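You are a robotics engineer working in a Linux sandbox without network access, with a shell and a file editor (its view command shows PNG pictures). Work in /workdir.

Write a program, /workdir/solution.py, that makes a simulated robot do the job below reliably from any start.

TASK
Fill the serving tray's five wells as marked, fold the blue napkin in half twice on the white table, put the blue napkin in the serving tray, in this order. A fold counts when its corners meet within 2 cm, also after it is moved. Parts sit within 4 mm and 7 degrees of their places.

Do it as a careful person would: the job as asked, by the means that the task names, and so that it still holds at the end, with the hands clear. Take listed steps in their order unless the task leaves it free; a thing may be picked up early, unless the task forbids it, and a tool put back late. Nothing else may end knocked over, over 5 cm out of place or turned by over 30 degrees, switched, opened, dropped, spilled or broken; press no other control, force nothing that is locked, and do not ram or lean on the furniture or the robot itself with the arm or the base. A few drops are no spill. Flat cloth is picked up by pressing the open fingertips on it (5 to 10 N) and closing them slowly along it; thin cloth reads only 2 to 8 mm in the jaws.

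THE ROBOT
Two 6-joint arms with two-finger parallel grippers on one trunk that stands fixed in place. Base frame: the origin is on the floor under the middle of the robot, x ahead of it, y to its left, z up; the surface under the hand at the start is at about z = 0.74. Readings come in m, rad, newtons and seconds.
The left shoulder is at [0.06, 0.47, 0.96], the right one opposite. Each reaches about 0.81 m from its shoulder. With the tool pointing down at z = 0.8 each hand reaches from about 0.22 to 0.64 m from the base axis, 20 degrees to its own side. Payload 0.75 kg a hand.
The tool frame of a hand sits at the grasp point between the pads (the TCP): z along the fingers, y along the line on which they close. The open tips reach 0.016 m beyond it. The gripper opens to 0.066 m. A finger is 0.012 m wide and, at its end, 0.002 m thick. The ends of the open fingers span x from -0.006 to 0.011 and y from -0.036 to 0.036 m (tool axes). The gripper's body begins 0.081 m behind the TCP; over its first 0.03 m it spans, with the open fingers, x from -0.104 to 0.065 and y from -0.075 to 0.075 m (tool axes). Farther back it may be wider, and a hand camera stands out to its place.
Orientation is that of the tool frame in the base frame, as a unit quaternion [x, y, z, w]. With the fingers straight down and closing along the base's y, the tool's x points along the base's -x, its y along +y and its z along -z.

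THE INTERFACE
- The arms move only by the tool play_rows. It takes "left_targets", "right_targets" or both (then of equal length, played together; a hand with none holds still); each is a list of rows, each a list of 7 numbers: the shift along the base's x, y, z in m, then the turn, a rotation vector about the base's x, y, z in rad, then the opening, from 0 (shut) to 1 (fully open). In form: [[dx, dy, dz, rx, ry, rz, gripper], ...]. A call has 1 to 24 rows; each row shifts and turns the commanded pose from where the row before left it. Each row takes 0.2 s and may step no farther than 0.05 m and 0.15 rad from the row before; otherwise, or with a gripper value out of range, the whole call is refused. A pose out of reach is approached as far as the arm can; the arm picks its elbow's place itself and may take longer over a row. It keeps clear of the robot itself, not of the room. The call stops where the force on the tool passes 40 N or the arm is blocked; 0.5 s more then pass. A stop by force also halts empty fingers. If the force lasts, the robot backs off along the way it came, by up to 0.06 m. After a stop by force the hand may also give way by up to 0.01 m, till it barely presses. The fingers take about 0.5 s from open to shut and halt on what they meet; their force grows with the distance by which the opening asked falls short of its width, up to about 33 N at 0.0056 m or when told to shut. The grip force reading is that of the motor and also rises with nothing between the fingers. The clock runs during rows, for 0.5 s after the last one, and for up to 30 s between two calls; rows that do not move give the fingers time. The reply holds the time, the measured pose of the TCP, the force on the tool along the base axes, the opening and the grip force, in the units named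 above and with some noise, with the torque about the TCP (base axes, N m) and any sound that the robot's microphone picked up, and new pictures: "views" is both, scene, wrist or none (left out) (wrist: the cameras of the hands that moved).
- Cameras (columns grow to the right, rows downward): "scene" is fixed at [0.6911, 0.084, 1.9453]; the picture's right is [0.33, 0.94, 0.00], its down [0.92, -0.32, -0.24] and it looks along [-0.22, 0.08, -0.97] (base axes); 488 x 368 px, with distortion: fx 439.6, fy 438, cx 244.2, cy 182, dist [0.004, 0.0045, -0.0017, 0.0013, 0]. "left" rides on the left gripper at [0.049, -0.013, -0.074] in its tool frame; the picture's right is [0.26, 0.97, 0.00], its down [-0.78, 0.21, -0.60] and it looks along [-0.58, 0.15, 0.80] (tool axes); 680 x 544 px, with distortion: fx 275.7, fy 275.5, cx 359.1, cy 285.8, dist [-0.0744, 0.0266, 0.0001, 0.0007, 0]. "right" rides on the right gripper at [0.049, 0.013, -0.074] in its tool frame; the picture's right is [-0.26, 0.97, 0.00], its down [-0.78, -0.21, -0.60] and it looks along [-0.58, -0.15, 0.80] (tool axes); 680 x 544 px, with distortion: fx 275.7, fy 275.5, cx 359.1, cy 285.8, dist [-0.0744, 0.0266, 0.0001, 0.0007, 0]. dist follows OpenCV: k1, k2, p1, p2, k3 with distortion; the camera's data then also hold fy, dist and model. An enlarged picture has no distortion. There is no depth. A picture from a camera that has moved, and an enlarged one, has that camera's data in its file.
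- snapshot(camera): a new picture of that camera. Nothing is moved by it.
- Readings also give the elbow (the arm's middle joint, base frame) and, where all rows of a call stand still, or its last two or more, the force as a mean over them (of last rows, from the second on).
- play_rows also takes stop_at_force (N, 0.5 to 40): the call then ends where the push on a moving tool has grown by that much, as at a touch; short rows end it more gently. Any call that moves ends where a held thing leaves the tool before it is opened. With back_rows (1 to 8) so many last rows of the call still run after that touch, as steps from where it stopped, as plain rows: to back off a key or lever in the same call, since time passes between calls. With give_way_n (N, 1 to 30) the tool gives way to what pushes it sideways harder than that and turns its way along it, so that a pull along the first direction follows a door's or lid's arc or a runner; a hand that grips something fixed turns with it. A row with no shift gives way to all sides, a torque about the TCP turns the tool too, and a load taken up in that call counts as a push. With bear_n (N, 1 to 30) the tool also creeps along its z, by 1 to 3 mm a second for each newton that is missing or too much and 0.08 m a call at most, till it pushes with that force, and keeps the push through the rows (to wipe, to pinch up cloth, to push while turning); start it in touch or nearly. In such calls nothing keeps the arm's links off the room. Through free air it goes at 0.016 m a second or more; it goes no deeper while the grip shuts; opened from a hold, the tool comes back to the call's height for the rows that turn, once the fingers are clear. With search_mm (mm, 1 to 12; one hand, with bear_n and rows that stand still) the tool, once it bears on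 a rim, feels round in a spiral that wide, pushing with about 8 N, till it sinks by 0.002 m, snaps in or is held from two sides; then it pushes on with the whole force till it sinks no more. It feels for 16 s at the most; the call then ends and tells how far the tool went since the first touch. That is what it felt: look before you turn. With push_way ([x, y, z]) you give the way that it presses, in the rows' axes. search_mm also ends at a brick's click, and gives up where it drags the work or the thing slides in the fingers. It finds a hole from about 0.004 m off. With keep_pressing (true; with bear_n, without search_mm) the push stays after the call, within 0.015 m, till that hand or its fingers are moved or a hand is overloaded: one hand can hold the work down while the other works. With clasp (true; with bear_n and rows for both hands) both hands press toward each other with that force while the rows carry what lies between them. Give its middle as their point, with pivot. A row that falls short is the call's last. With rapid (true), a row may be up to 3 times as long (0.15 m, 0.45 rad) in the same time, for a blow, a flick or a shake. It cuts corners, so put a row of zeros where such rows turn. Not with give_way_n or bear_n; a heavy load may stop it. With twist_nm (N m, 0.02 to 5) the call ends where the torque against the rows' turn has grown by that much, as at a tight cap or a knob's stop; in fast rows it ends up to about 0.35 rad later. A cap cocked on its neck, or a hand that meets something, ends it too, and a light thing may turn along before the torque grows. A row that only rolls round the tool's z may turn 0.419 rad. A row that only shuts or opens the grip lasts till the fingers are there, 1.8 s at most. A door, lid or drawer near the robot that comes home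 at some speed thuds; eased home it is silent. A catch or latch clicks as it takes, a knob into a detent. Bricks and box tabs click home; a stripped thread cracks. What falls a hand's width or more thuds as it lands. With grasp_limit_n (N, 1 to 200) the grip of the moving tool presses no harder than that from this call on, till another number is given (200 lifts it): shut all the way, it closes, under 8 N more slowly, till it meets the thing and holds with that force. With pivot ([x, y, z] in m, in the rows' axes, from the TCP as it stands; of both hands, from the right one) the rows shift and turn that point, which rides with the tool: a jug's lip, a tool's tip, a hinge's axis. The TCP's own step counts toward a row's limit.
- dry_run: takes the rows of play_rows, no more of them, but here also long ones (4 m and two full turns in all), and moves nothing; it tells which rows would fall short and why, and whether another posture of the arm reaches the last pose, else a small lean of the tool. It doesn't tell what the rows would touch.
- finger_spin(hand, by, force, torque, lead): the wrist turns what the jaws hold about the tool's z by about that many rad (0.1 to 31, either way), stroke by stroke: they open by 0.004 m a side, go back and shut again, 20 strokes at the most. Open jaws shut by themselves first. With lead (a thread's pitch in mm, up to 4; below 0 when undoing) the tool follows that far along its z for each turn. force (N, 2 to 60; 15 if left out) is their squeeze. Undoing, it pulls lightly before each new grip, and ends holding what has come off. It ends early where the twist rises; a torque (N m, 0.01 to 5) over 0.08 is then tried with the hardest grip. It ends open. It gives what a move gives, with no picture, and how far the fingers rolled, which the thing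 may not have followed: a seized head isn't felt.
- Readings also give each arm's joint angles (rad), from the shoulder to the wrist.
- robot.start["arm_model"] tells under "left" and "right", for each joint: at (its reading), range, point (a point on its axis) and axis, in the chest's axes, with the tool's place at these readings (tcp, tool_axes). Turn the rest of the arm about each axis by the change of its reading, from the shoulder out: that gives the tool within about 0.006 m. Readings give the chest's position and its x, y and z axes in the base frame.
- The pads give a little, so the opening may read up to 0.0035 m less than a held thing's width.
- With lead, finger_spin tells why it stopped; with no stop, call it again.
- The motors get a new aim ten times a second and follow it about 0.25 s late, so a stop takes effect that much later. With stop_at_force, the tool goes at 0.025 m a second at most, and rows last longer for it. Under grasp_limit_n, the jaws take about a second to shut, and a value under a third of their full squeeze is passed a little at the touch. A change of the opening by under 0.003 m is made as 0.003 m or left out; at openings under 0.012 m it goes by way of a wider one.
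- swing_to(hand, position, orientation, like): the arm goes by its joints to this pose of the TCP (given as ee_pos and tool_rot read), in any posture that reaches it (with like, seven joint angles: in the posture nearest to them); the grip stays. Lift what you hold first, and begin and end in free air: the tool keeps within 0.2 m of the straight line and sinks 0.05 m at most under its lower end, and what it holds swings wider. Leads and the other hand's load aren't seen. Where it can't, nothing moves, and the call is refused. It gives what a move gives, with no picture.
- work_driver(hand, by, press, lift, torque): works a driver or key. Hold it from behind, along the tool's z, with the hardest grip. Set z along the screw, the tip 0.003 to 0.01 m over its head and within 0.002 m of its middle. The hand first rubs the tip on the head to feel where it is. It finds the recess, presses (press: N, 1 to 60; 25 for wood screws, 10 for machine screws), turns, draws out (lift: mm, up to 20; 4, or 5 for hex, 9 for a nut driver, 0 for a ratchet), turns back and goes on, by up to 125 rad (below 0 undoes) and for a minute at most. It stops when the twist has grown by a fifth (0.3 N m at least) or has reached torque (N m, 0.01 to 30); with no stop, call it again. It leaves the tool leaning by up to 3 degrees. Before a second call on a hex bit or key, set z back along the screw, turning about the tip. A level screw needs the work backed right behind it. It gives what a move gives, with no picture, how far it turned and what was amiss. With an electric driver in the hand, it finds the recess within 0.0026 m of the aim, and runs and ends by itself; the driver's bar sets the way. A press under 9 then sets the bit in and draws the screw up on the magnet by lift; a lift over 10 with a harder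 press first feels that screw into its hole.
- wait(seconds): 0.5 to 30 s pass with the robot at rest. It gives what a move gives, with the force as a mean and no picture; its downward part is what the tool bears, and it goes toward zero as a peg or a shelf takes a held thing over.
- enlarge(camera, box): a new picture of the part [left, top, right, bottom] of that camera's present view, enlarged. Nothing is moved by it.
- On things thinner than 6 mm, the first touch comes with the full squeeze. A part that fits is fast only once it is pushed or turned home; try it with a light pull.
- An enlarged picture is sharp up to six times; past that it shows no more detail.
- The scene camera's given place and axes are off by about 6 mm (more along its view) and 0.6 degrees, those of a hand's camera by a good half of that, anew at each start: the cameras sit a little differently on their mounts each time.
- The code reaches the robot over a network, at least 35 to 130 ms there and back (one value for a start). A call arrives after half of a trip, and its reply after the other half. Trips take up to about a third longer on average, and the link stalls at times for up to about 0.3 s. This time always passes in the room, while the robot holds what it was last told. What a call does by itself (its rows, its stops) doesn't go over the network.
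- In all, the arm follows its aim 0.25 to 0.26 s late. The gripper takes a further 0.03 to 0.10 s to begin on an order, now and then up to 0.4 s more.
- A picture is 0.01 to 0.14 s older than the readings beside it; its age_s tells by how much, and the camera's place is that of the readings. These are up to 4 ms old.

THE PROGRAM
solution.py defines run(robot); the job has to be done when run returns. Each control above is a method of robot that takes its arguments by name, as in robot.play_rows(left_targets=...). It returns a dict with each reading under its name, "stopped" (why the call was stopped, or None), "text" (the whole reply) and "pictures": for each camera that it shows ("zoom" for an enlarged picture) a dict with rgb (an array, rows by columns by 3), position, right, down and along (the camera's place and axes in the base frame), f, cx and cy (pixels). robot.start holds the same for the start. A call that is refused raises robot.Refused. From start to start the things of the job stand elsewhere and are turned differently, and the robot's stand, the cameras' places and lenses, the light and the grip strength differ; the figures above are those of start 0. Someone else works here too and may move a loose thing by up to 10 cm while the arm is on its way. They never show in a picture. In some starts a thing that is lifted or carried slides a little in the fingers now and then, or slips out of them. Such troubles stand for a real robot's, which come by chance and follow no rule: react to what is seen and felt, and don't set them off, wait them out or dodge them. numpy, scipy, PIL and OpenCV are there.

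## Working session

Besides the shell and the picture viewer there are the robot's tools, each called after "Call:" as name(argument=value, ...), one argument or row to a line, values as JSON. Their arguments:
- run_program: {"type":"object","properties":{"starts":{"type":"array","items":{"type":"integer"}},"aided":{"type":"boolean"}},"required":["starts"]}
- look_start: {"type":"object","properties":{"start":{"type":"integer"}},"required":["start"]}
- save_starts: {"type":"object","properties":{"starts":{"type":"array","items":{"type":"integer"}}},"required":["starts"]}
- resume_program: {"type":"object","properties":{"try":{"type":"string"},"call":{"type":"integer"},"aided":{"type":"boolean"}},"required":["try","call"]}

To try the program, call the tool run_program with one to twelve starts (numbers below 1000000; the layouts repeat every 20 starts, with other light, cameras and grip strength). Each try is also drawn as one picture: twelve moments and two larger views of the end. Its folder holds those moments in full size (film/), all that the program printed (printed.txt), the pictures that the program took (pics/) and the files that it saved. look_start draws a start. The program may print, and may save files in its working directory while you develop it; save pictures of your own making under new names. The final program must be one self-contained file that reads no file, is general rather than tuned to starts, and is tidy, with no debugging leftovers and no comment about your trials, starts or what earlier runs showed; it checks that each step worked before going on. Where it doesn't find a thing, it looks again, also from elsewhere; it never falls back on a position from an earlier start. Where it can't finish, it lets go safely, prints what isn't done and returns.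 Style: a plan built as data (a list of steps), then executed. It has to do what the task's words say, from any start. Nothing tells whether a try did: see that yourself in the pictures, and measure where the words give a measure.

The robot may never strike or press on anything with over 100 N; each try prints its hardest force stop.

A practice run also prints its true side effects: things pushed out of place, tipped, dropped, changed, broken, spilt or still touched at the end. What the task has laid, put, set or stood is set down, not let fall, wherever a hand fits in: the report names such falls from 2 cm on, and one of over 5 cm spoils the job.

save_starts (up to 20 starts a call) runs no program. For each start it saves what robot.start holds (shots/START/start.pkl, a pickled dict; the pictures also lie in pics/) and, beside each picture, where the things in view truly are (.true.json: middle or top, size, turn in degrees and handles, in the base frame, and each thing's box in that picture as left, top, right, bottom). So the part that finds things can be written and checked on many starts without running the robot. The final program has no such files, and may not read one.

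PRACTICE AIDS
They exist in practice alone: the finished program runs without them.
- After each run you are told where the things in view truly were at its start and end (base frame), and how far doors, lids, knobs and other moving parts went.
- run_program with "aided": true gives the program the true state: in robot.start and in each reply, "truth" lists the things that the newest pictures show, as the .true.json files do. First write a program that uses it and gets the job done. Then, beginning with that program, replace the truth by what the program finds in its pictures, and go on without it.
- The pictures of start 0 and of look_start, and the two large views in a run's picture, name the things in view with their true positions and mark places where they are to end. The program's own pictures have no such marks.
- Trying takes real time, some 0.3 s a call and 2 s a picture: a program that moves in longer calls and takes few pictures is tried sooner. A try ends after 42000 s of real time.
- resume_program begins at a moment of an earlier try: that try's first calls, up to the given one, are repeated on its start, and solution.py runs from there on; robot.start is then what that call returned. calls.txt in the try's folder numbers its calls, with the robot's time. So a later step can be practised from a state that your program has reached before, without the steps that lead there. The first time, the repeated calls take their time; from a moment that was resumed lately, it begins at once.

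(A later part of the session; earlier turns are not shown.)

```bash
cd /workdir && wc -l src/*.py && cat src/b_arm.py
```

```text
  250 src/a_geom.py
  425 src/b_arm.py
  165 src/c_cloth_see.py
  164 src/d_tray_see.py
  313 src/e_fill.py
  331 src/f_fold.py
   91 src/g_carry.py
   68 src/z_dev.py
 1807 total


# ---------------------------------------------------------------- the arms

FULL_OPENING = 0.066
TIP = np.array([0.0035, 0.0, 0.016])
FINGER_OUTLINE = np.array([[0.01593, 0.01748, -0.02], [0.00856, 0.0005, 0.01757],
                           [-0.00134, 0.00007, 0.01647], [-0.02433, 0.00638, -0.048]])
FINGER_LOOK = (1.0, 0.9, 0.9, 0.0)
MOVING_JOINTS = [0, 1, 3, 4, 5, 6]
LONGEST_SPAN = 0.586


class Trouble(Exception):
    """A step did not work out."""


def finger_outlines(width):
    return [(FINGER_OUTLINE + [0, width / 2, 0]) * [1, side, 1] for side in (-1, 1)]


def finger_edges(width):
    edges = Edges()
    for outline in finger_outlines(width):
        for index, count in enumerate((14, 5, 20)):
            ends = outline[index:index + 2]
            edges += Edges.line(*(ends if outline[0, 1] > 0 else ends[::-1]), FINGER_LOOK, count)
    return edges


class Arm:
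    """One arm: its kinematics, and what the pictures have shown of how its tool truly lies.

    The error of the readings is put down to offsets of the six joints, of the tool on the wrist, and of the whole arm
    in the scene camera's frame. Each fitted hand picture refines these offsets.
    """

    SPREAD = np.r_[0.012, 0.012, 0.015, 0.03, 0.025, 0.04, [0.001] * 3, 0.004, 0.004, 0.01, 0.015, 0.015, 0.002, 0.012]
    UNEXPLAINED = np.r_[[0.001] * 3, [0.003] * 3]

    def __init__(self, name, start):
        self.name, self.hand = name, 1 if name == "right" else -1
        model = start["arm_model"][name]
        chest = pose(start["chest position"], np.array(start["chest axes"]).T)
        self.joint_points = apply(chest, np.array(model["point"])[MOVING_JOINTS])
        self.joint_axes = unit(np.array(model["axis"])[MOVING_JOINTS] @ chest[:3, :3].T)
        self.rest_angles = np.array(model["at"])[MOVING_JOINTS]
        self.limits = np.array(model["range"])[MOVING_JOINTS]
        self.rest_tool = chest @ pose(model["tcp"], Rotation.from_matrix(np.array(model["tool_axes"]).T).as_matrix())
        self.shoulder = self.joint_points[1]
        self.wrist = apply(inverse(self.rest_tool), self.joint_points[4])
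        self.offsets = np.zeros(len(self.SPREAD))
        self.covariance = np.diag(self.SPREAD ** 2)
        self.extra = np.zeros(6)
        self.read(start)
        self.senses = np.zeros(6)
        self.restart(nudged(self.reading, 0.85 * self.lead(self.angles)))
        self.opening = min(self.width, FULL_OPENING)
        self.mount = inverse(self.reading) @ View(start["pictures"][name]).camera
        self.mount_share = 0.5

    def read(self, reply):
        name = self.name
        self.reading = pose(reply[name + "_ee_pos"], Rotation.from_quat(reply[name + "_tool_rot"]).as_matrix())
        self.angles = np.array(reply[name + "_joint angles"])[MOVING_JOINTS]
        self.width = reply[name + "_width"]
        self.force = np.array(reply.get(name + "_mean force", reply[name + "_contact_force"]))
        self.torque = np.array(reply[name + "_wrist_torque"])

    def restart(self, command):
        """Takes note that the robot holds this command and has come to rest."""
        self.command, self.aim, self.trim = command, self.reading, np.zeros(6)

    def correct(self):
        """Takes what the arm has fallen short of its aim as something to make up for in the next short moves."""
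        self.trim, self.aim = self.trim + gap(self.reading, self.aim), self.reading

    def lead(self, angles):
        """How far the command has to be ahead of the reading to make up for weight and for the joints' friction."""
        tool, slopes = self.kinematics(angles)
        lever = -slopes[2] - np.cross(slopes[3:].T, tool[:3, :3] @ self.wrist)[:, 2]
        sag = [0, 3.02 * lever[1] - 0.23, 0.98 * lever[2] + 0.21, 0, 0.04 - 2.24 * slopes[2, 4], 0]
        slack = np.array([0.25, 0.03 + 1.46 * lever[1], 0.47, 0.12, 0.08, 0.32])
        return slopes @ np.radians(0.9 * slack * self.senses - sag)

    def rows(self, plan, plain):
        """The rows of play_rows for a list of readings with their openings, and the command after each of them.

        Plain rows keep the lead as it is. A row that moves the fingers gets a small shift, or it would wait for them.
        """
        rows, commands, aim, angles, opening = [], [self.command], self.aim, self.angles_for(self.aim), self.opening
        for reading, width in plan:
            if plain:
                command = nudged(reading, gap(self.aim, self.command))
            else:
                before, angles = angles, self.angles_for(reading)
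                self.senses = np.clip(self.senses + wrap(angles - before) / 0.001, -1, 1)
                self.trim *= np.exp(-np.linalg.norm(gap(aim, reading)[:3]) / 0.1)
                command = nudged(reading, self.lead(angles) + self.trim)
            step = gap(commands[-1], command)
            if len(plan) > 2 and width != opening and np.linalg.norm(step[:2]) < 0.00095:
                step[:2] += unit(reading[:2, 0]) * np.copysign(0.001, step[:2] @ reading[:2, 0])
            step /= max(1.0, np.linalg.norm(step[:3]) / 0.0495, np.linalg.norm(step[3:]) / 0.148)
            rows.append([*step.tolist(), float(np.clip(width / FULL_OPENING, 0, 1))])
            commands.append(nudged(commands[-1], step))
            aim, opening = reading, width
        return rows, commands[1:]

    def kinematics(self, angles):
        """The tool's pose at these joint angles, and how it moves with each of them."""
        frame, axes, points = np.eye(4), [], []
        for axis, point, change in zip(self.joint_axes, self.joint_points, angles - self.rest_angles):
            axes.append(frame[:3, :3] @ axis)
            points.append(apply(frame, point))
            rotation = cv2.Rodrigues(axis * change)[0]
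            frame = frame @ pose(point - rotation @ point, rotation)
        tool = frame @ self.rest_tool
        return tool, np.r_[np.cross(axes, tool[:3, 3] - points).T, np.transpose(axes)]

    def angles_for(self, tool, wrist=None):
        """The joint angles that give this pose, with the elbow up and the wrist bent down (1), up (-1) or as it is."""
        reach = apply(tool, self.wrist) - self.shoulder
        rest_reach = self.joint_points[4] - self.shoulder
        swing = wrap(heading(reach) - heading(rest_reach)) * self.joint_axes[0, 2]
        angles = np.r_[self.rest_angles[0] + swing, 0.3, 1.6, 0.0, 1.2, 0.0]
        angles[5] = turn_vector(tool[:3, :3] @ self.kinematics(angles)[0][:3, :3].T) @ self.kinematics(angles)[1][3:, 5]
        for _ in range(14):
            reached, slopes = self.kinematics(angles)
            step = np.linalg.solve(slopes.T @ slopes + 1e-5 * np.eye(6), slopes.T @ gap(reached, tool))
            angles = angles + step / max(1.0, 2.5 * abs(step).max())
            if abs(step).max() < 2e-4:
                break
        if angles[4] * (wrist or self.angles[4]) < 0:
            angles[3:] = angles[3:] * [1, -1, 1] + [np.pi, 0, np.pi]
        return np.r_[angles[:3], wrap(angles[3:])]

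    def bring(self, angles, joints, point, target):
        """Changes these three of the angles till the point, given in the tool's frame, is at the target."""
        for _ in range(5):
            tool, slopes = self.kinematics(angles)
            moves = slopes[:3, joints] + np.cross(slopes[3:, joints].T, tool[:3, :3] @ point).T
            angles[joints] += np.linalg.solve(moves.T @ moves + 1e-5 * np.eye(3), moves.T @ (target - apply(tool, point)))
        return self.kinematics(angles)[0]

    def wrist_way(self, angles, wrist_angles, tips):
        """Readings that take the fingertips through these points while the wrist's joints turn evenly to these angles."""
        angles, way = angles.copy(), []
        for tip, wrist in zip(tips, np.linspace(angles[3:], wrist_angles, len(tips) + 1)[1:]):
            angles[3:] = wrist
            way.append(self.bring(angles, [0, 1, 2], TIP, tip))
        return way

    def span(self, tool):
        """How far the arm is stretched; a wrist below the shoulder counts for more, as the shoulder nears its stop."""
        reach = apply(tool, self.wrist) - self.shoulder - self.shift
        return np.linalg.norm(reach) + 0.28 * max(0.0, -reach[2])

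    @property
    def shift(self):
        """Where the base's origin lies by the scene camera's reckoning."""
        return self.offsets[12:15]

    def bearing(self, point):
        return heading(point - self.shoulder)

    def reaches(self, tool, spare=0.0):
        if self.span(tool) > LONGEST_SPAN - spare:
            return False
        angles = self.angles_for(tool)
        return bool((angles > self.limits[:, 0] + 0.12).all() and (angles < self.limits[:, 1] - 0.12).all())

    def leaning(self, tool, axis=None, spare=0.0):
        """This pose, leant about the fingertips (and about the axis, if given) just enough to be in reach."""
        tip = apply(tool, TIP)
        axis = np.cross(UP, level(self.bearing(tip))) if axis is None else axis
        options = [nudged(tool, np.r_[0, 0, 0, axis * angle * way], tip)
                   for angle in np.arange(0, 1.0, 0.01) for way in (1, -1)]
        fitting = [option for option in options if self.span(option) <= LONGEST_SPAN - spare]
        return fitting[0] if fitting else min(options, key=self.span)

    def effects(self, reading, angles):
        """How each of the offsets shifts and turns the tool."""
        axes = np.kron(np.eye(2), reading[:3, :3])
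        about_up = np.r_[np.cross(UP, reading[:3, 3] - [0.5, 0.1, 0]), UP]
        return np.c_[self.kinematics(angles)[1], axes, np.eye(6)[:, :3], about_up]

    @property
    def tool(self):
        """Where the tool truly is."""
        return nudged(self.reading, self.effects(self.reading, self.angles) @ self.offsets + self.extra)

    @property
    def aim_tool(self):
        """Where the tool would truly be, had it reached its aim."""
        return nudged(self.tool, gap(self.reading, self.aim))

    def reading_for(self, tool, wrist=None):
        """The reading at which the tool truly has this pose."""
        error = self.effects(tool, self.angles_for(tool, wrist)) @ self.offsets + self.extra
        return nudged(tool, -error)

    def find_mount(self, view):
        """Finds where the hand camera sits on the tool from the outline of the fingers."""
        edges = finger_edges(self.width)
        across, along = np.arange(-0.010, 0.0101, 0.0014), np.arange(-0.018, 0.0181, 0.003)
        shifts = grid(across, across, along) @ self.mount[:3, :3].T
        rough = best_camera(view, edges, self.mount, np.zeros(3), np.c_[shifts, 0 * shifts], 4)
        spread = np.r_[[0.006] * 3, [0.005] * 3]
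        fit = Fit(view, lambda x: edges, lambda x: nudged(self.mount, x * spread), gap(self.mount, rough) / spread)
        if fit.share > self.mount_share and fit.count > 40:
            self.mount, self.mount_share = nudged(self.mount, fit.x * spread), fit.share

    def view(self, picture):
        """A hand picture with the camera's true pose as far as known, and the fingers marked as hiding the rest."""
        view = View(picture)
        if self.mount_share < 0.75 and self.width > 0.06:
            self.find_mount(view)
        view.camera = self.tool @ self.mount
        for back, tip, far_tip, root in finger_outlines(self.width):
            outline = np.r_[np.linspace(tip + 1.8 * (back - tip), tip, 8),
                            np.linspace(far_tip, far_tip + 1.3 * (root - far_tip), 8)]
            pixels = view.project(outline, self.mount)
            border = view.size[0] * (tip[1] > 0)
            rest = [[pixels[-1, 0], 2 * view.size[1]], [border, 2 * view.size[1]], [border, pixels[0, 1]]]
            cv2.fillPoly(view.hidden, [np.r_[pixels, rest].astype(np.int32)], 1)
        view.hidden = cv2.dilate(view.hidden, np.ones((5, 5)))
        return view

    def take_bearings(self, view, edges_from, loose=0.0, least=50):
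        """Refines the offsets from known edges in a hand picture; edges_from(eye) gives those seen from there.

        The thing with these edges may have slid by about the distance loose. Returns how it has moved, or None if
        the edges are not found.
        """
        effects = self.effects(self.reading, self.angles)
        root = np.linalg.cholesky(self.covariance)
        expected = effects @ self.offsets
        tool = nudged(self.reading, expected)
        slides = loose * np.eye(6)[:, [0, 1, 5]] * [1, 1, 3]
        steps = np.c_[effects @ root, np.diag(self.UNEXPLAINED), slides]
        camera, guess = tool @ self.mount, np.zeros(steps.shape[1])
        edges = edges_from(camera[:3, 3])
        doubt = np.linalg.norm(steps, axis=1)
        rough = camera
        if doubt[3:].max() > 0.02 or doubt[:3].max() > 0.006:
            shifts, turns = np.arange(-0.036, 0.0361, 0.006), np.arange(-0.12, 0.121, 0.03)
            rough = best_camera(view, edges, camera, tool[:3, 3], grid(shifts, shifts, [0], [0], [0], turns), 5)
        if doubt[3:].max() > 0.012 or doubt[:3].max() > 0.003:
            shifts, turns = np.array([-0.005, 0, 0.005]), np.arange(-0.03, 0.031, 0.015)
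            rough = best_camera(view, edges, rough, tool[:3, 3], grid(shifts, shifts, shifts, turns, turns, turns), 3)
            guess = np.linalg.pinv(steps) @ gap(tool, rough @ inverse(self.mount))
        fit = Fit(view, lambda x: edges, lambda x: nudged(self.reading, expected + steps @ x) @ self.mount, guess)
        note("bearings", self.name, fit.count, round(fit.share, 2), round(np.linalg.norm(fit.x), 1), 1e3 * (steps @ fit.x), 1e3 * fit.x[-3:] * loose)
        if fit.count < least or fit.share < (0.4 if np.linalg.norm(fit.x) < 1.5 else 0.55) or np.linalg.norm(fit.x) > 6:
            return None
        size = len(self.offsets)
        self.offsets = self.offsets + root @ fit.x[:size]
        self.covariance = root @ fit.covariance[:size, :size] @ root.T + np.diag((0.01 * self.SPREAD) ** 2)
        self.extra = self.UNEXPLAINED * fit.x[size:size + 6]
        view.camera = self.tool @ self.mount
        return nudged(np.eye(4), -slides @ fit.x[-3:], self.tool[:3, 3])


def between(start, end, share):
    return nudged(start, share * gap(start, end))


def straight(start, end, step):
    """Poses from after start up to end, no farther apart than step."""
    way = gap(start, end)
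    count = int(max(1, np.ceil(np.linalg.norm(way[:3]) / step), np.ceil(np.linalg.norm(way[3:]) / 0.14)))
    return [nudged(start, way * (index + 1) / count) for index in range(count)]


def raised(tool, height):
    return pose(tool[:3, 3] + UP * height, tool)


def tip_at(point, axes):
    """The tool pose that puts the middle between the fingertips at this point."""
    return pose(point - axes[:3, :3] @ TIP, axes)


class Body:
    """The robot: moves its arms to true poses and takes its pictures."""

    def __init__(self, robot):
        self.robot = robot
        self.arms = {name: Arm(name, robot.start) for name in HANDS}
        self.left, self.right = self.arms["left"], self.arms["right"]
        self.overview = View(robot.start["pictures"]["scene"])
        self.scene_shift = np.zeros(3)
        self.pictures = {}
        for arm in self.arms.values():
            arm.view(robot.start["pictures"][arm.name])

    def play(self, ways, openings=None, **options):
        """Plays a list of readings for each arm, a row each; returns why the arms stopped early, if they did.

        An arm's opening is one number, reached gradually, or a list with one for each row. Where an arm falls a
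        little short of a row, the remaining rows are played all the same.
        """
        count = max(len(way) for way in ways.values())
        plans = {}
        for arm, way in ways.items():
            opening = (openings or {}).get(arm, arm.opening)
            widths = opening if np.ndim(opening) else np.linspace(arm.opening, opening, count + 1)[1:]
            plans[arm] = list(zip(way + way[-1:] * (count - len(way)), widths))
        done = 0
        while done < count:
            last = min(done + 24, count)
            parts = {arm: arm.rows(plan[done:last], "bear_n" in options) for arm, plan in plans.items()}
            reply = self.robot.play_rows(**{arm.name + "_targets": rows for arm, (rows, _) in parts.items()},
                                         **{key: options[key] for key in options if last == count or key != "views"})
            short = re.search(r"out of reach.*?row (\d+)", reply["text"])
            played = int(short.group(1)) if short else last - done
            done += played
            self.pictures = reply["pictures"]
            for arm in self.arms.values():
                arm.read(reply)
            for arm, plan in plans.items():
                (arm.aim, arm.opening), arm.command = plan[done - 1], parts[arm][1][played - 1]
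            trace(self, reply, plans)
            astray = max(np.linalg.norm(gap(arm.reading, arm.aim)[:3]) for arm in plans)
            for arm in plans:
                if reply["stopped"] or "bear_n" in options or f"{arm.name} hand out of" in reply["text"]:
                    arm.restart(arm.reading)
            if reply["stopped"]:
                return reply["stopped"]
            if short and astray > 0.04:
                raise Trouble("a pose is out of the arm's reach")
        return None

    def route(self, arm, tools, step):
        """Readings that lead through these true poses; a wide turn goes the way round that the wrist allows."""
        way = [arm.aim]
        for tool in tools:
            ends = way[-1], arm.reading_for(tool)
            angles = [arm.angles_for(end) for end in ends]
            stages = int(abs(angles[1][5] - angles[0][5]) // 1.8) * 2
            for share in np.arange(1, stages) / max(stages, 1):
                turned = arm.kinematics(angles[0] + share * (angles[1] - angles[0]))[0]
                way += straight(way[-1], pose(between(*ends, share)[:3, 3], turned), step)
            way += straight(way[-1], ends[1], step)
        return way[1:]

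    def move(self, goals, openings=None, step=0.04, rest=0, **options):
        """Moves each arm through its true pose or list of them; the arms start together."""
        ways = {arm: self.route(arm, goal if isinstance(goal, list) else [goal], step) for arm, goal in goals.items()}
        return self.play({arm: way + way[-1:] * rest for arm, way in ways.items()}, openings, **options)

    def glide(self, arm, tools, step, **options):
        """Moves through true poses near the straight wrist, in more rows where the joints have to turn fast."""
        coarse = [arm.aim] + self.route(arm, tools, step)
        changes = abs(np.diff([arm.angles_for(tool) for tool in coarse], axis=0)).max(1)
        way = [between(start, end, share) for start, end, change in zip(coarse, coarse[1:], changes)
               for share in np.linspace(0, 1, int(min(5, change // 0.22 + 1)) + 1)[1:]]
        stopped = self.play({arm: way + way[-1:]}, **options)
        arm.correct()
        return stopped

    def swing(self, arm, reading, wrist):
        """Goes by the joints to a reading, with the wrist bent down (1) or up (-1)."""
        angles = arm.angles_for(reading, wrist)
        arm.senses = np.clip(arm.senses + (angles - arm.angles) / 0.001, -1, 1)
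        command = nudged(reading, arm.lead(angles))
        reply = self.robot.swing_to(hand=arm.name, position=command[:3, 3].tolist(),
                                    orientation=Rotation.from_matrix(command[:3, :3]).as_quat().tolist(),
                                    like=np.insert(angles, 2, 0.0).tolist())
        self.pictures = {}
        arm.read(reply)
        arm.aim = reading
        trace(self, reply, [arm])
        arm.restart(arm.reading if reply["stopped"] else command)
        if reply["stopped"] or arm.angles[4] * wrist < 0:
            raise Trouble("the wrist did not turn over")

    def grip(self, openings, rows=1, **options):
        return self.play({arm: [arm.aim] * rows for arm in openings}, openings, **options)

    def travel(self, goals, openings=None, **options):
        """Moves through free air and notes how far each arm fell short."""
        stopped = self.move(goals, openings, rest=1, **options)
        if stopped:
            raise Trouble(f"an arm was stopped on its way ({stopped})")
        for arm in goals:
            arm.correct()

    def ease(self, arm, point, target, step=0.006, **options):
        """Brings a point of the tool's frame to a target near by, with the shoulder's lift and the wrist alone.

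        The tool tilts a little, but no stiff joint has to turn back against its friction.
        """
        angles, start, shift = arm.angles_for(arm.aim), apply(arm.aim, point), target - apply(arm.aim_tool, point)
        shares = np.linspace(0, 1, int(np.linalg.norm(shift) / step) + 2)[1:]
        way = [arm.bring(angles, [1, 3, 4], point, start + share * shift) for share in shares]
        stopped = self.play({arm: way + way[-1:]}, **options)
        arm.correct()
        return stopped

    def settle(self, goals, within=0.0015, tries=3):
        """Brings the arms to their true poses despite the joints' friction."""
        for _ in range(tries):
            self.travel(goals)
            goals = {arm: goal for arm, goal in goals.items() if np.linalg.norm(gap(arm.tool, goal)[:3]) > within}
            if not goals:
                break

    def hand_view(self, arm):
        """What the hand camera shows now."""
        if arm.name not in self.pictures:
            self.pictures.update(self.robot.snapshot(camera=arm.name)["pictures"])
        return arm.view(self.pictures[arm.name])

    def scene_view(self, points=None):
        """A new picture from the scene camera, enlarged round the points if there are any."""
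        if points is None:
            view = View(self.robot.snapshot(camera="scene")["pictures"]["scene"])
        else:
            pixels = self.overview.project(points)
            low = np.clip(pixels.min(0), 0, self.overview.size - 20)
            high = np.clip(pixels.max(0), low + 20, self.overview.size)
            view = View(self.robot.enlarge(camera="scene", box=[int(v) for v in (*low, *high)])["pictures"]["zoom"])
        view.camera[:3, 3] += self.scene_shift
        return view
```

```bash
cd /workdir && cat src/e_fill.py
```

```text
# ---------------------------------------------------------------- filling the wells

DOWN = [0, 0, -1]
PAD = np.array([0.0025, 0.0, 0.0])
CRUISE_Z = TABLE_Z + 0.138
PARKS = {"left": ([0.24, 0.56, 1.0], [0.12, 0.70, 1.0]), "right": ([0.24, -0.50, 1.0], [0.12, -0.66, 1.0])}
ROBOT_PLATE = np.array([[[-0.3, -0.7, 0.0], [0.19, 0.7, 0.84]]])
HAND_BOXES = np.array([[[-0.026, -0.076, -0.098], [0.026, 0.076, -0.068]], [[-0.106, -0.023, -0.135], [-0.03, 0.023, -0.092]],
                       [[0.02, -0.03, -0.088], [0.066, 0.03, -0.062]], [[-0.03, -0.03, -0.23], [0.03, 0.03, -0.098]]])
HAND_POINTS = np.concatenate([grid(*np.linspace(low, high, 5).T) for low, high in HAND_BOXES])


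def hand_points(opening):
    """Points on the hand, in the tool's frame."""
    fingers = [(x, side * (opening / 2 + 0.003 + 0.34 * back), TIP[2] - back) for back in np.arange(0, 0.085, 0.007)
               for x in np.linspace(-0.002 - 0.35 * back, 0.009 + 0.2 * back, 3) for side in (-1, 1)]
    return np.r_[HAND_POINTS, fingers]


def box_distance(points, boxes):
    beyond = np.maximum(boxes[:, 0] - points[:, None], points[:, None] - boxes[:, 1])
    return np.linalg.norm(np.maximum(beyond, 0), axis=2).min()


def cruising(arm, tool):
    """This pose, raised if need be till the hand clears all that stands on the table."""
    return arm.leaning(raised(tool, max(0.0, CRUISE_Z - tool[2, 3])), spare=0.008)


def park(body, arms, place=0):
    """Takes the hands out of the scene camera's way."""
    body.travel({arm: [cruising(arm, arm.tool), pose(PARKS[arm.name][place], pointing_down(-0.3 * arm.hand))] for arm in arms})


class Tray:
    """Where the tray stands and where the top of each part is; the parts' frames are kept in the tray's frame."""

    def __init__(self):
        self.frame, self.tops, self.seated = np.eye(4), {}, set()

    def top(self, part):
        return self.frame @ self.tops[part]

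    def seat(self, part):
        """Where the part's top is when it stands in its well."""
        return self.frame @ pose([part.well_x, WELL_Y, WELL_FLOOR + part.height])

    def is_seated(self, view, part):
        top, match = refine_top(view, part, self.seat(part), np.eye(6)[:2], 0.006)
        note("seated?", part.name, round(match, 2), 1e3 * gap(self.seat(part), top)[:2])
        return match > LEAST_MATCH and np.linalg.norm(gap(self.seat(part), top)[:2]) < 0.004

    def put(self, part, top):
        self.tops[part] = inverse(self.frame) @ top

    def survey(self, body):
        """Finds the tray and its parts from above, with the arms parked elsewhere if something is missing."""
        for place in range(2):
            park(body, body.arms.values(), place)
            rough = spot_tray(body.scene_view())
            view = body.scene_view(apply(rough, np.c_[CORNER_SIGNS * (TRAY_HALF + 0.04), np.zeros(4)]))
            found = fit_tray(view, rough)
            if found is None:
                continue
            self.frame, shift = found
            body.scene_shift += shift
            view.camera[:3, 3] += shift
            tops = {part: self.seat(part) for part in PARTS if self.is_seated(view, part)}
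            self.seated = set(tops)
            for reach in (0.17, 0.28):
                missing = [part for part in PARTS if part not in tops]
                tops.update(spot_parts(view, missing, self.frame, reach, tops))
            self.tops = {part: inverse(self.frame) @ top for part, top in tops.items()}
            if len(tops) == len(PARTS):
                break
        if not self.tops:
            raise Trouble("the tray and its parts are not in sight")
        return view

    def look(self, body, arm, loose=0.001):
        """The hand camera's picture, placed by the tray's edges in it; None if they are not where they should be."""
        view = body.hand_view(arm)
        for part in self.tops:
            ends = [apply(self.top(part), part.radius * ring(12) - UP * depth) for depth in (0, part.height)]
            cv2.fillConvexPoly(view.hidden, cv2.convexHull(view.project(np.concatenate(ends)).astype(np.int32)), 1)
        for slide in (loose, 0.004):
            moved = arm.take_bearings(view, lambda eye: tray_edges(apply(inverse(self.frame), eye)).moved(self.frame), slide, 25)
            if moved is not None:
                self.frame = moved @ self.frame
                return body.hand_view(arm)
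        return None

    def clearance(self, points, apart=None):
        """How near these points come to the tray and the parts other than apart."""
        local = apply(inverse(self.frame), points)
        distances = [box_distance(local, TRAY_BOXES)]
        for part, top in self.tops.items():
            if part != apart:
                beyond = np.c_[np.linalg.norm(local[:, :2] - top[:2, 3], axis=1) - part.radius, local[:, 2] - top[2, 3]]
                distances.append(np.linalg.norm(np.maximum(beyond, 0), axis=1).min())
        return min(distances)


def get_bearings(body, tray):
    """Finds the tray and the parts, learns how the left hand truly lies, and tells the two shakers apart."""
    arm, views = body.left, [tray.survey(body)]
    for turned, aside in ((-0.7, 0.03), (0.7, -0.03), (0.0, 0.06), (-1.4, -0.06)):
        middle = tray.frame[:3, 3] + UP * 0.165
        yaw = arm.bearing(middle) + turned
        over = arm.leaning(pose(middle + aside * np.cross(UP, level(arm.bearing(middle))), pointing_down(yaw)), spare=0.03)
        body.travel({arm: over}, {arm: FULL_OPENING}, views="wrist")
        views += filter(None, [tray.look(body, arm)])
        if len(views) > 2:
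            break
    if len(views) < 2:
        raise Trouble("the left hand's camera does not find the tray")
    loose = [part for part in (PEPPER, SALT) if part in tray.tops and part not in tray.seated]
    lights = sorted((side_light(views, part, tray.top(part)), index) for index, part in enumerate(loose))
    note("shakers", lights)
    if len(loose) == 2:
        tray.tops[PEPPER], tray.tops[SALT] = [tray.tops[loose[index]] for _, index in lights]
    elif loose and not tray.seated & {PEPPER, SALT}:
        tray.tops[SALT if lights[0][0] > 0.24 else PEPPER] = tray.tops.pop(loose[0])


def holding(part, top, axes):
    """The tool's pose when it holds the part whose top is there."""
    return pose(top[:3, 3] - UP * part.depth - axes[:3, :3] @ PAD, axes)


def wide_opening(part):
    return min(FULL_OPENING, 2 * part.radius + 0.022)


def choose_grips(arm, tray, part, tried):
    """The tool's axes for taking the part and for seating it: equally leant, in reach, clear, and with a good view.

    Those like the tried ones are shunned.
    """
    landmarks = apply(tray.frame, tray_edges(UP).points)

    def options(top, lean, opening):
        for yaw in np.radians(np.arange(0, 360, 12)):
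            tool = holding(part, top, pointing_down(yaw, lean))
            if not arm.reaches(tool, 0.012):
                continue
            points = apply(tool, hand_points(opening))
            room = min(tray.clearance(points, part), box_distance(points, ROBOT_PLATE))
            seen = apply(inverse(tool @ arm.mount), landmarks)
            in_view = (abs(seen[:, 0]) < 1.1 * seen[:, 2]) & (abs(seen[:, 1] + 0.6 * seen[:, 2]) < 0.4 * seen[:, 2])
            if room > 0.002:
                again = sum(np.linalg.norm(gap(tool, other)) < 0.3 for other in tried)
                yield 0.008 / min(room, 0.014) + 20 / (in_view.sum() + 8) + 0.4 * again, arm.angles_for(tool)[5], tool

    choices = []
    for lean in np.radians([0, 8, -8, 16, -16, 22, -22, 28, -28, 33, -33, 38, -38, 43, -43]):
        if choices and min(choice[0] for choice in choices) < 1.4 + 1.5 * abs(lean):
            break
        places = list(options(tray.seat(part), lean, 2 * part.radius + 0.008))
        for cost, roll, pick in options(tray.top(part), lean, wide_opening(part)) if places else ():
            choices += [(cost + more + 1.5 * abs(lean) + 0.2 * abs(end - roll) + 0.05 * abs(roll - arm.angles[5]), pick, place)
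                        for more, end, place in places if abs(end - roll) < 2.2]
    if not choices:
        raise Trouble(f"there is no room to hold the {part.name}")
    cost, pick, place = min(choices, key=lambda choice: choice[0])
    note("grips", part.name, round(cost, 2), "lean", np.degrees(np.arccos(min(1, -pick[2, 2]))).round(), np.sign(pick[2, 0]), np.degrees([arm.angles_for(t)[5] for t in (pick, place)]),
         "room", round(1e3 * tray.clearance(apply(pick, hand_points(wide_opening(part))), part)), round(1e3 * tray.clearance(apply(place, hand_points(2 * part.radius + 0.008)), part)))
    return pick, place


def take_part(body, tray, part, axes):
    """Grips the part where it stands; returns the frame of its top in the tool's frame, or None if that failed."""
    arm = body.left

    def over(height):
        return raised(holding(part, tray.top(part), axes), height + part.depth + TIP[2])

    def sight(*searches):
        view, top = tray.look(body, arm) or body.hand_view(arm), tray.top(part)
        for match, reach in searches:
            top, score = refine_top(view, part, top, np.eye(6)[:2], reach, match)
            note("sighted", part.name, round(score, 2), 1e3 * gap(tray.top(part), top)[:2], 1e3 * gap(holding(part, top, axes), arm.tool)[:3])
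            if score < LEAST_MATCH:
                return False
        tray.put(part, top)
        return True

    body.travel({arm: [cruising(arm, arm.tool), cruising(arm, over(0.02)), over(0.02)]}, {arm: wide_opening(part)}, views="wrist")
    if not sight((top_match, 0.015)):
        return None
    if np.linalg.norm(gap(arm.tool, over(0.02))[:2]) > 0.006:
        body.travel({arm: over(0.016)})
    body.ease(arm, PAD, apply(over(0.005), PAD), 0.012, views="wrist")
    if not sight((top_match, 0.005), (close_match, 0.003)):
        return None
    goal = apply(tray.top(part), -UP * part.depth)
    if not body.ease(arm, PAD, goal, 0.012) and apply(arm.tool, PAD)[2] < goal[2] + 0.005:
        body.grip({arm: 0.0}, rows=3, views="wrist")
        if abs(arm.width - 2 * part.radius + 0.001) < 0.005 and sight((close_match, 0.005)):
            return inverse(arm.tool) @ tray.top(part)
        body.grip({arm: wide_opening(part)})
    body.move({arm: raised(arm.tool, 0.04)}, step=0.02)
    return None


def carry_way(arm, tray, part, held, goal):
    """The lowest way to the goal on which the hand and the part in it clear the other things."""
    foot = apply(held, np.concatenate([part.radius * ring(12) - UP * share * part.height for share in (0.5, 1)]))
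    points = np.r_[hand_points(arm.width), foot]
    for height in np.arange(goal[2, 3], goal[2, 3] + 0.09, 0.008):
        ends = [raised(tool, max(0.0, height - tool[2, 3])) for tool in (arm.tool, goal)]
        if min(tray.clearance(apply(tool, points), part) for tool in straight(*ends, 0.01)[:-1] or ends) > 0.012:
            break
    return [*ends, goal]


def find_in_hand(view, part, top, across):
    """The frame of the held part's top, expected at top, with across the line on which the fingers close.

    None if the part has tilted or slid too far to be seated.
    """
    ways = np.array([[*np.cross(across, UP), 0, 0, 0], [*UP, 0, 0, 0], [0, 0, 0, *(25 * across)]])
    slid, best = refine_top(view, part, top, ways if part.wall else np.eye(6)[:2], 0.008, close_match)
    same, step = close_match(view, part, top, np.zeros((1, 6)), 0.0008)[0], gap(top, slid)
    note("in hand", round(same, 2), round(best, 2), 1e3 * step)
    if same > max(LEAST_MATCH, best - 0.15):
        return top
    slight = np.linalg.norm(step[3:]) < 0.06 if part.wall else np.linalg.norm(step[:2]) < 0.001
    return slid if slight and best > LEAST_MATCH else None


def seat_part(body, tray, part, held, axes):
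    """Lowers the held part into its well and lets go; False, with the hand raised, if it slides or does not go in."""
    arm, depth = body.left, BLOCK_TOP - WELL_FLOOR

    def over_well():
        top = pose(tray.seat(part)[:3, 3] + UP * (depth + 0.018), axes[:3, :3] @ held[:3, :3])
        return nudged(top, np.r_[0, 0, 0, np.cross(top[:3, 2], UP)]) @ inverse(held)

    def rim():
        return apply(tray.frame, [part.well_x, WELL_Y, BLOCK_TOP])

    def foot():
        """The place of the part's foot from the middle of the well's rim, by a look at both."""
        nonlocal held
        tray.put(part, arm.tool @ held)
        view = tray.look(body, arm) if arm.width > part.radius else None
        top = view and find_in_hand(view, part, arm.tool @ held, arm.tool[:3, 1])
        if top is None:
            raise Trouble(f"the {part.name} or the tray has moved")
        held = inverse(arm.tool) @ top
        note("foot", part.name, 1e3 * (apply(top, -UP * part.height) - rim()))
        return apply(top, -UP * part.height) - rim()

    def lower(height):
        body.ease(arm, apply(held, -UP * part.height), rim() + UP * height, 0.004, views="wrist")
        return foot()

    try:
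        body.travel({arm: carry_way(arm, tray, part, held, over_well())}, step=0.03, views="wrist")
        if np.linalg.norm(foot()[:2]) > 0.006:
            body.travel({arm: over_well()})
        for height in (0.011, 0.006, 0.004, 0.003, 0.002):
            if np.linalg.norm(lower(height)[:2]) < 0.0008 and height < 0.01:
                break
        lower(-0.002)
        if lower(-depth - 0.0015)[2] > 0.004 - depth:
            raise Trouble(f"the {part.name} is caught on the rim")
    except Trouble as trouble:
        note("NOT SEATED", trouble)
        body.move({arm: raised(arm.tool, 0.03)}, step=0.015)
        return False
    body.grip({arm: 2 * part.radius + 0.008}, rows=2)
    body.travel({arm: raised(arm.aim_tool, 0.045)}, step=0.015, views="wrist")
    tray.put(part, tray.seat(part))
    return True


def put_back(body, tray, part, held, grip):
    """Stands the held part where it was taken; grip is the tool's pose of that moment in the tray's frame."""
    arm = body.left
    if arm.width > part.radius and tray.look(body, arm) is None:
        tray.survey(body)
    if arm.width > part.radius:
        body.travel({arm: carry_way(arm, tray, part, held, raised(tray.frame @ grip, 0.045))}, step=0.03)
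        body.travel({arm: raised(tray.frame @ grip, 0.012)}, step=0.015)
        body.grip({arm: 0.0}, rows=7, bear_n=2, push_way=DOWN)
    body.grip({arm: wide_opening(part)}, rows=4)
    body.move({arm: raised(arm.tool, 0.045)}, step=0.015)


def fill_well(body, tray, part):
    """Takes the part to its well; if it is not where it was seen, slides or is lost, it is sought and taken again."""
    arm, tried = body.left, []
    for attempt in range(7):
        if attempt:
            get_bearings(body, tray)
        if part in tray.tops and part not in tray.seated:
            pick, place = choose_grips(arm, tray, part, tried)
            tried += [pick, place]
            held = take_part(body, tray, part, pick)
            if held is None:
                continue
            grip = inverse(tray.frame) @ arm.tool
            if not seat_part(body, tray, part, held, place):
                put_back(body, tray, part, held, grip)
            elif tray.is_seated(tray.look(body, arm) or body.hand_view(arm), part):
                tray.seated.add(part)
        if part in tray.seated:
            return
    raise Trouble(f"the {part.name} is not in its well")
```

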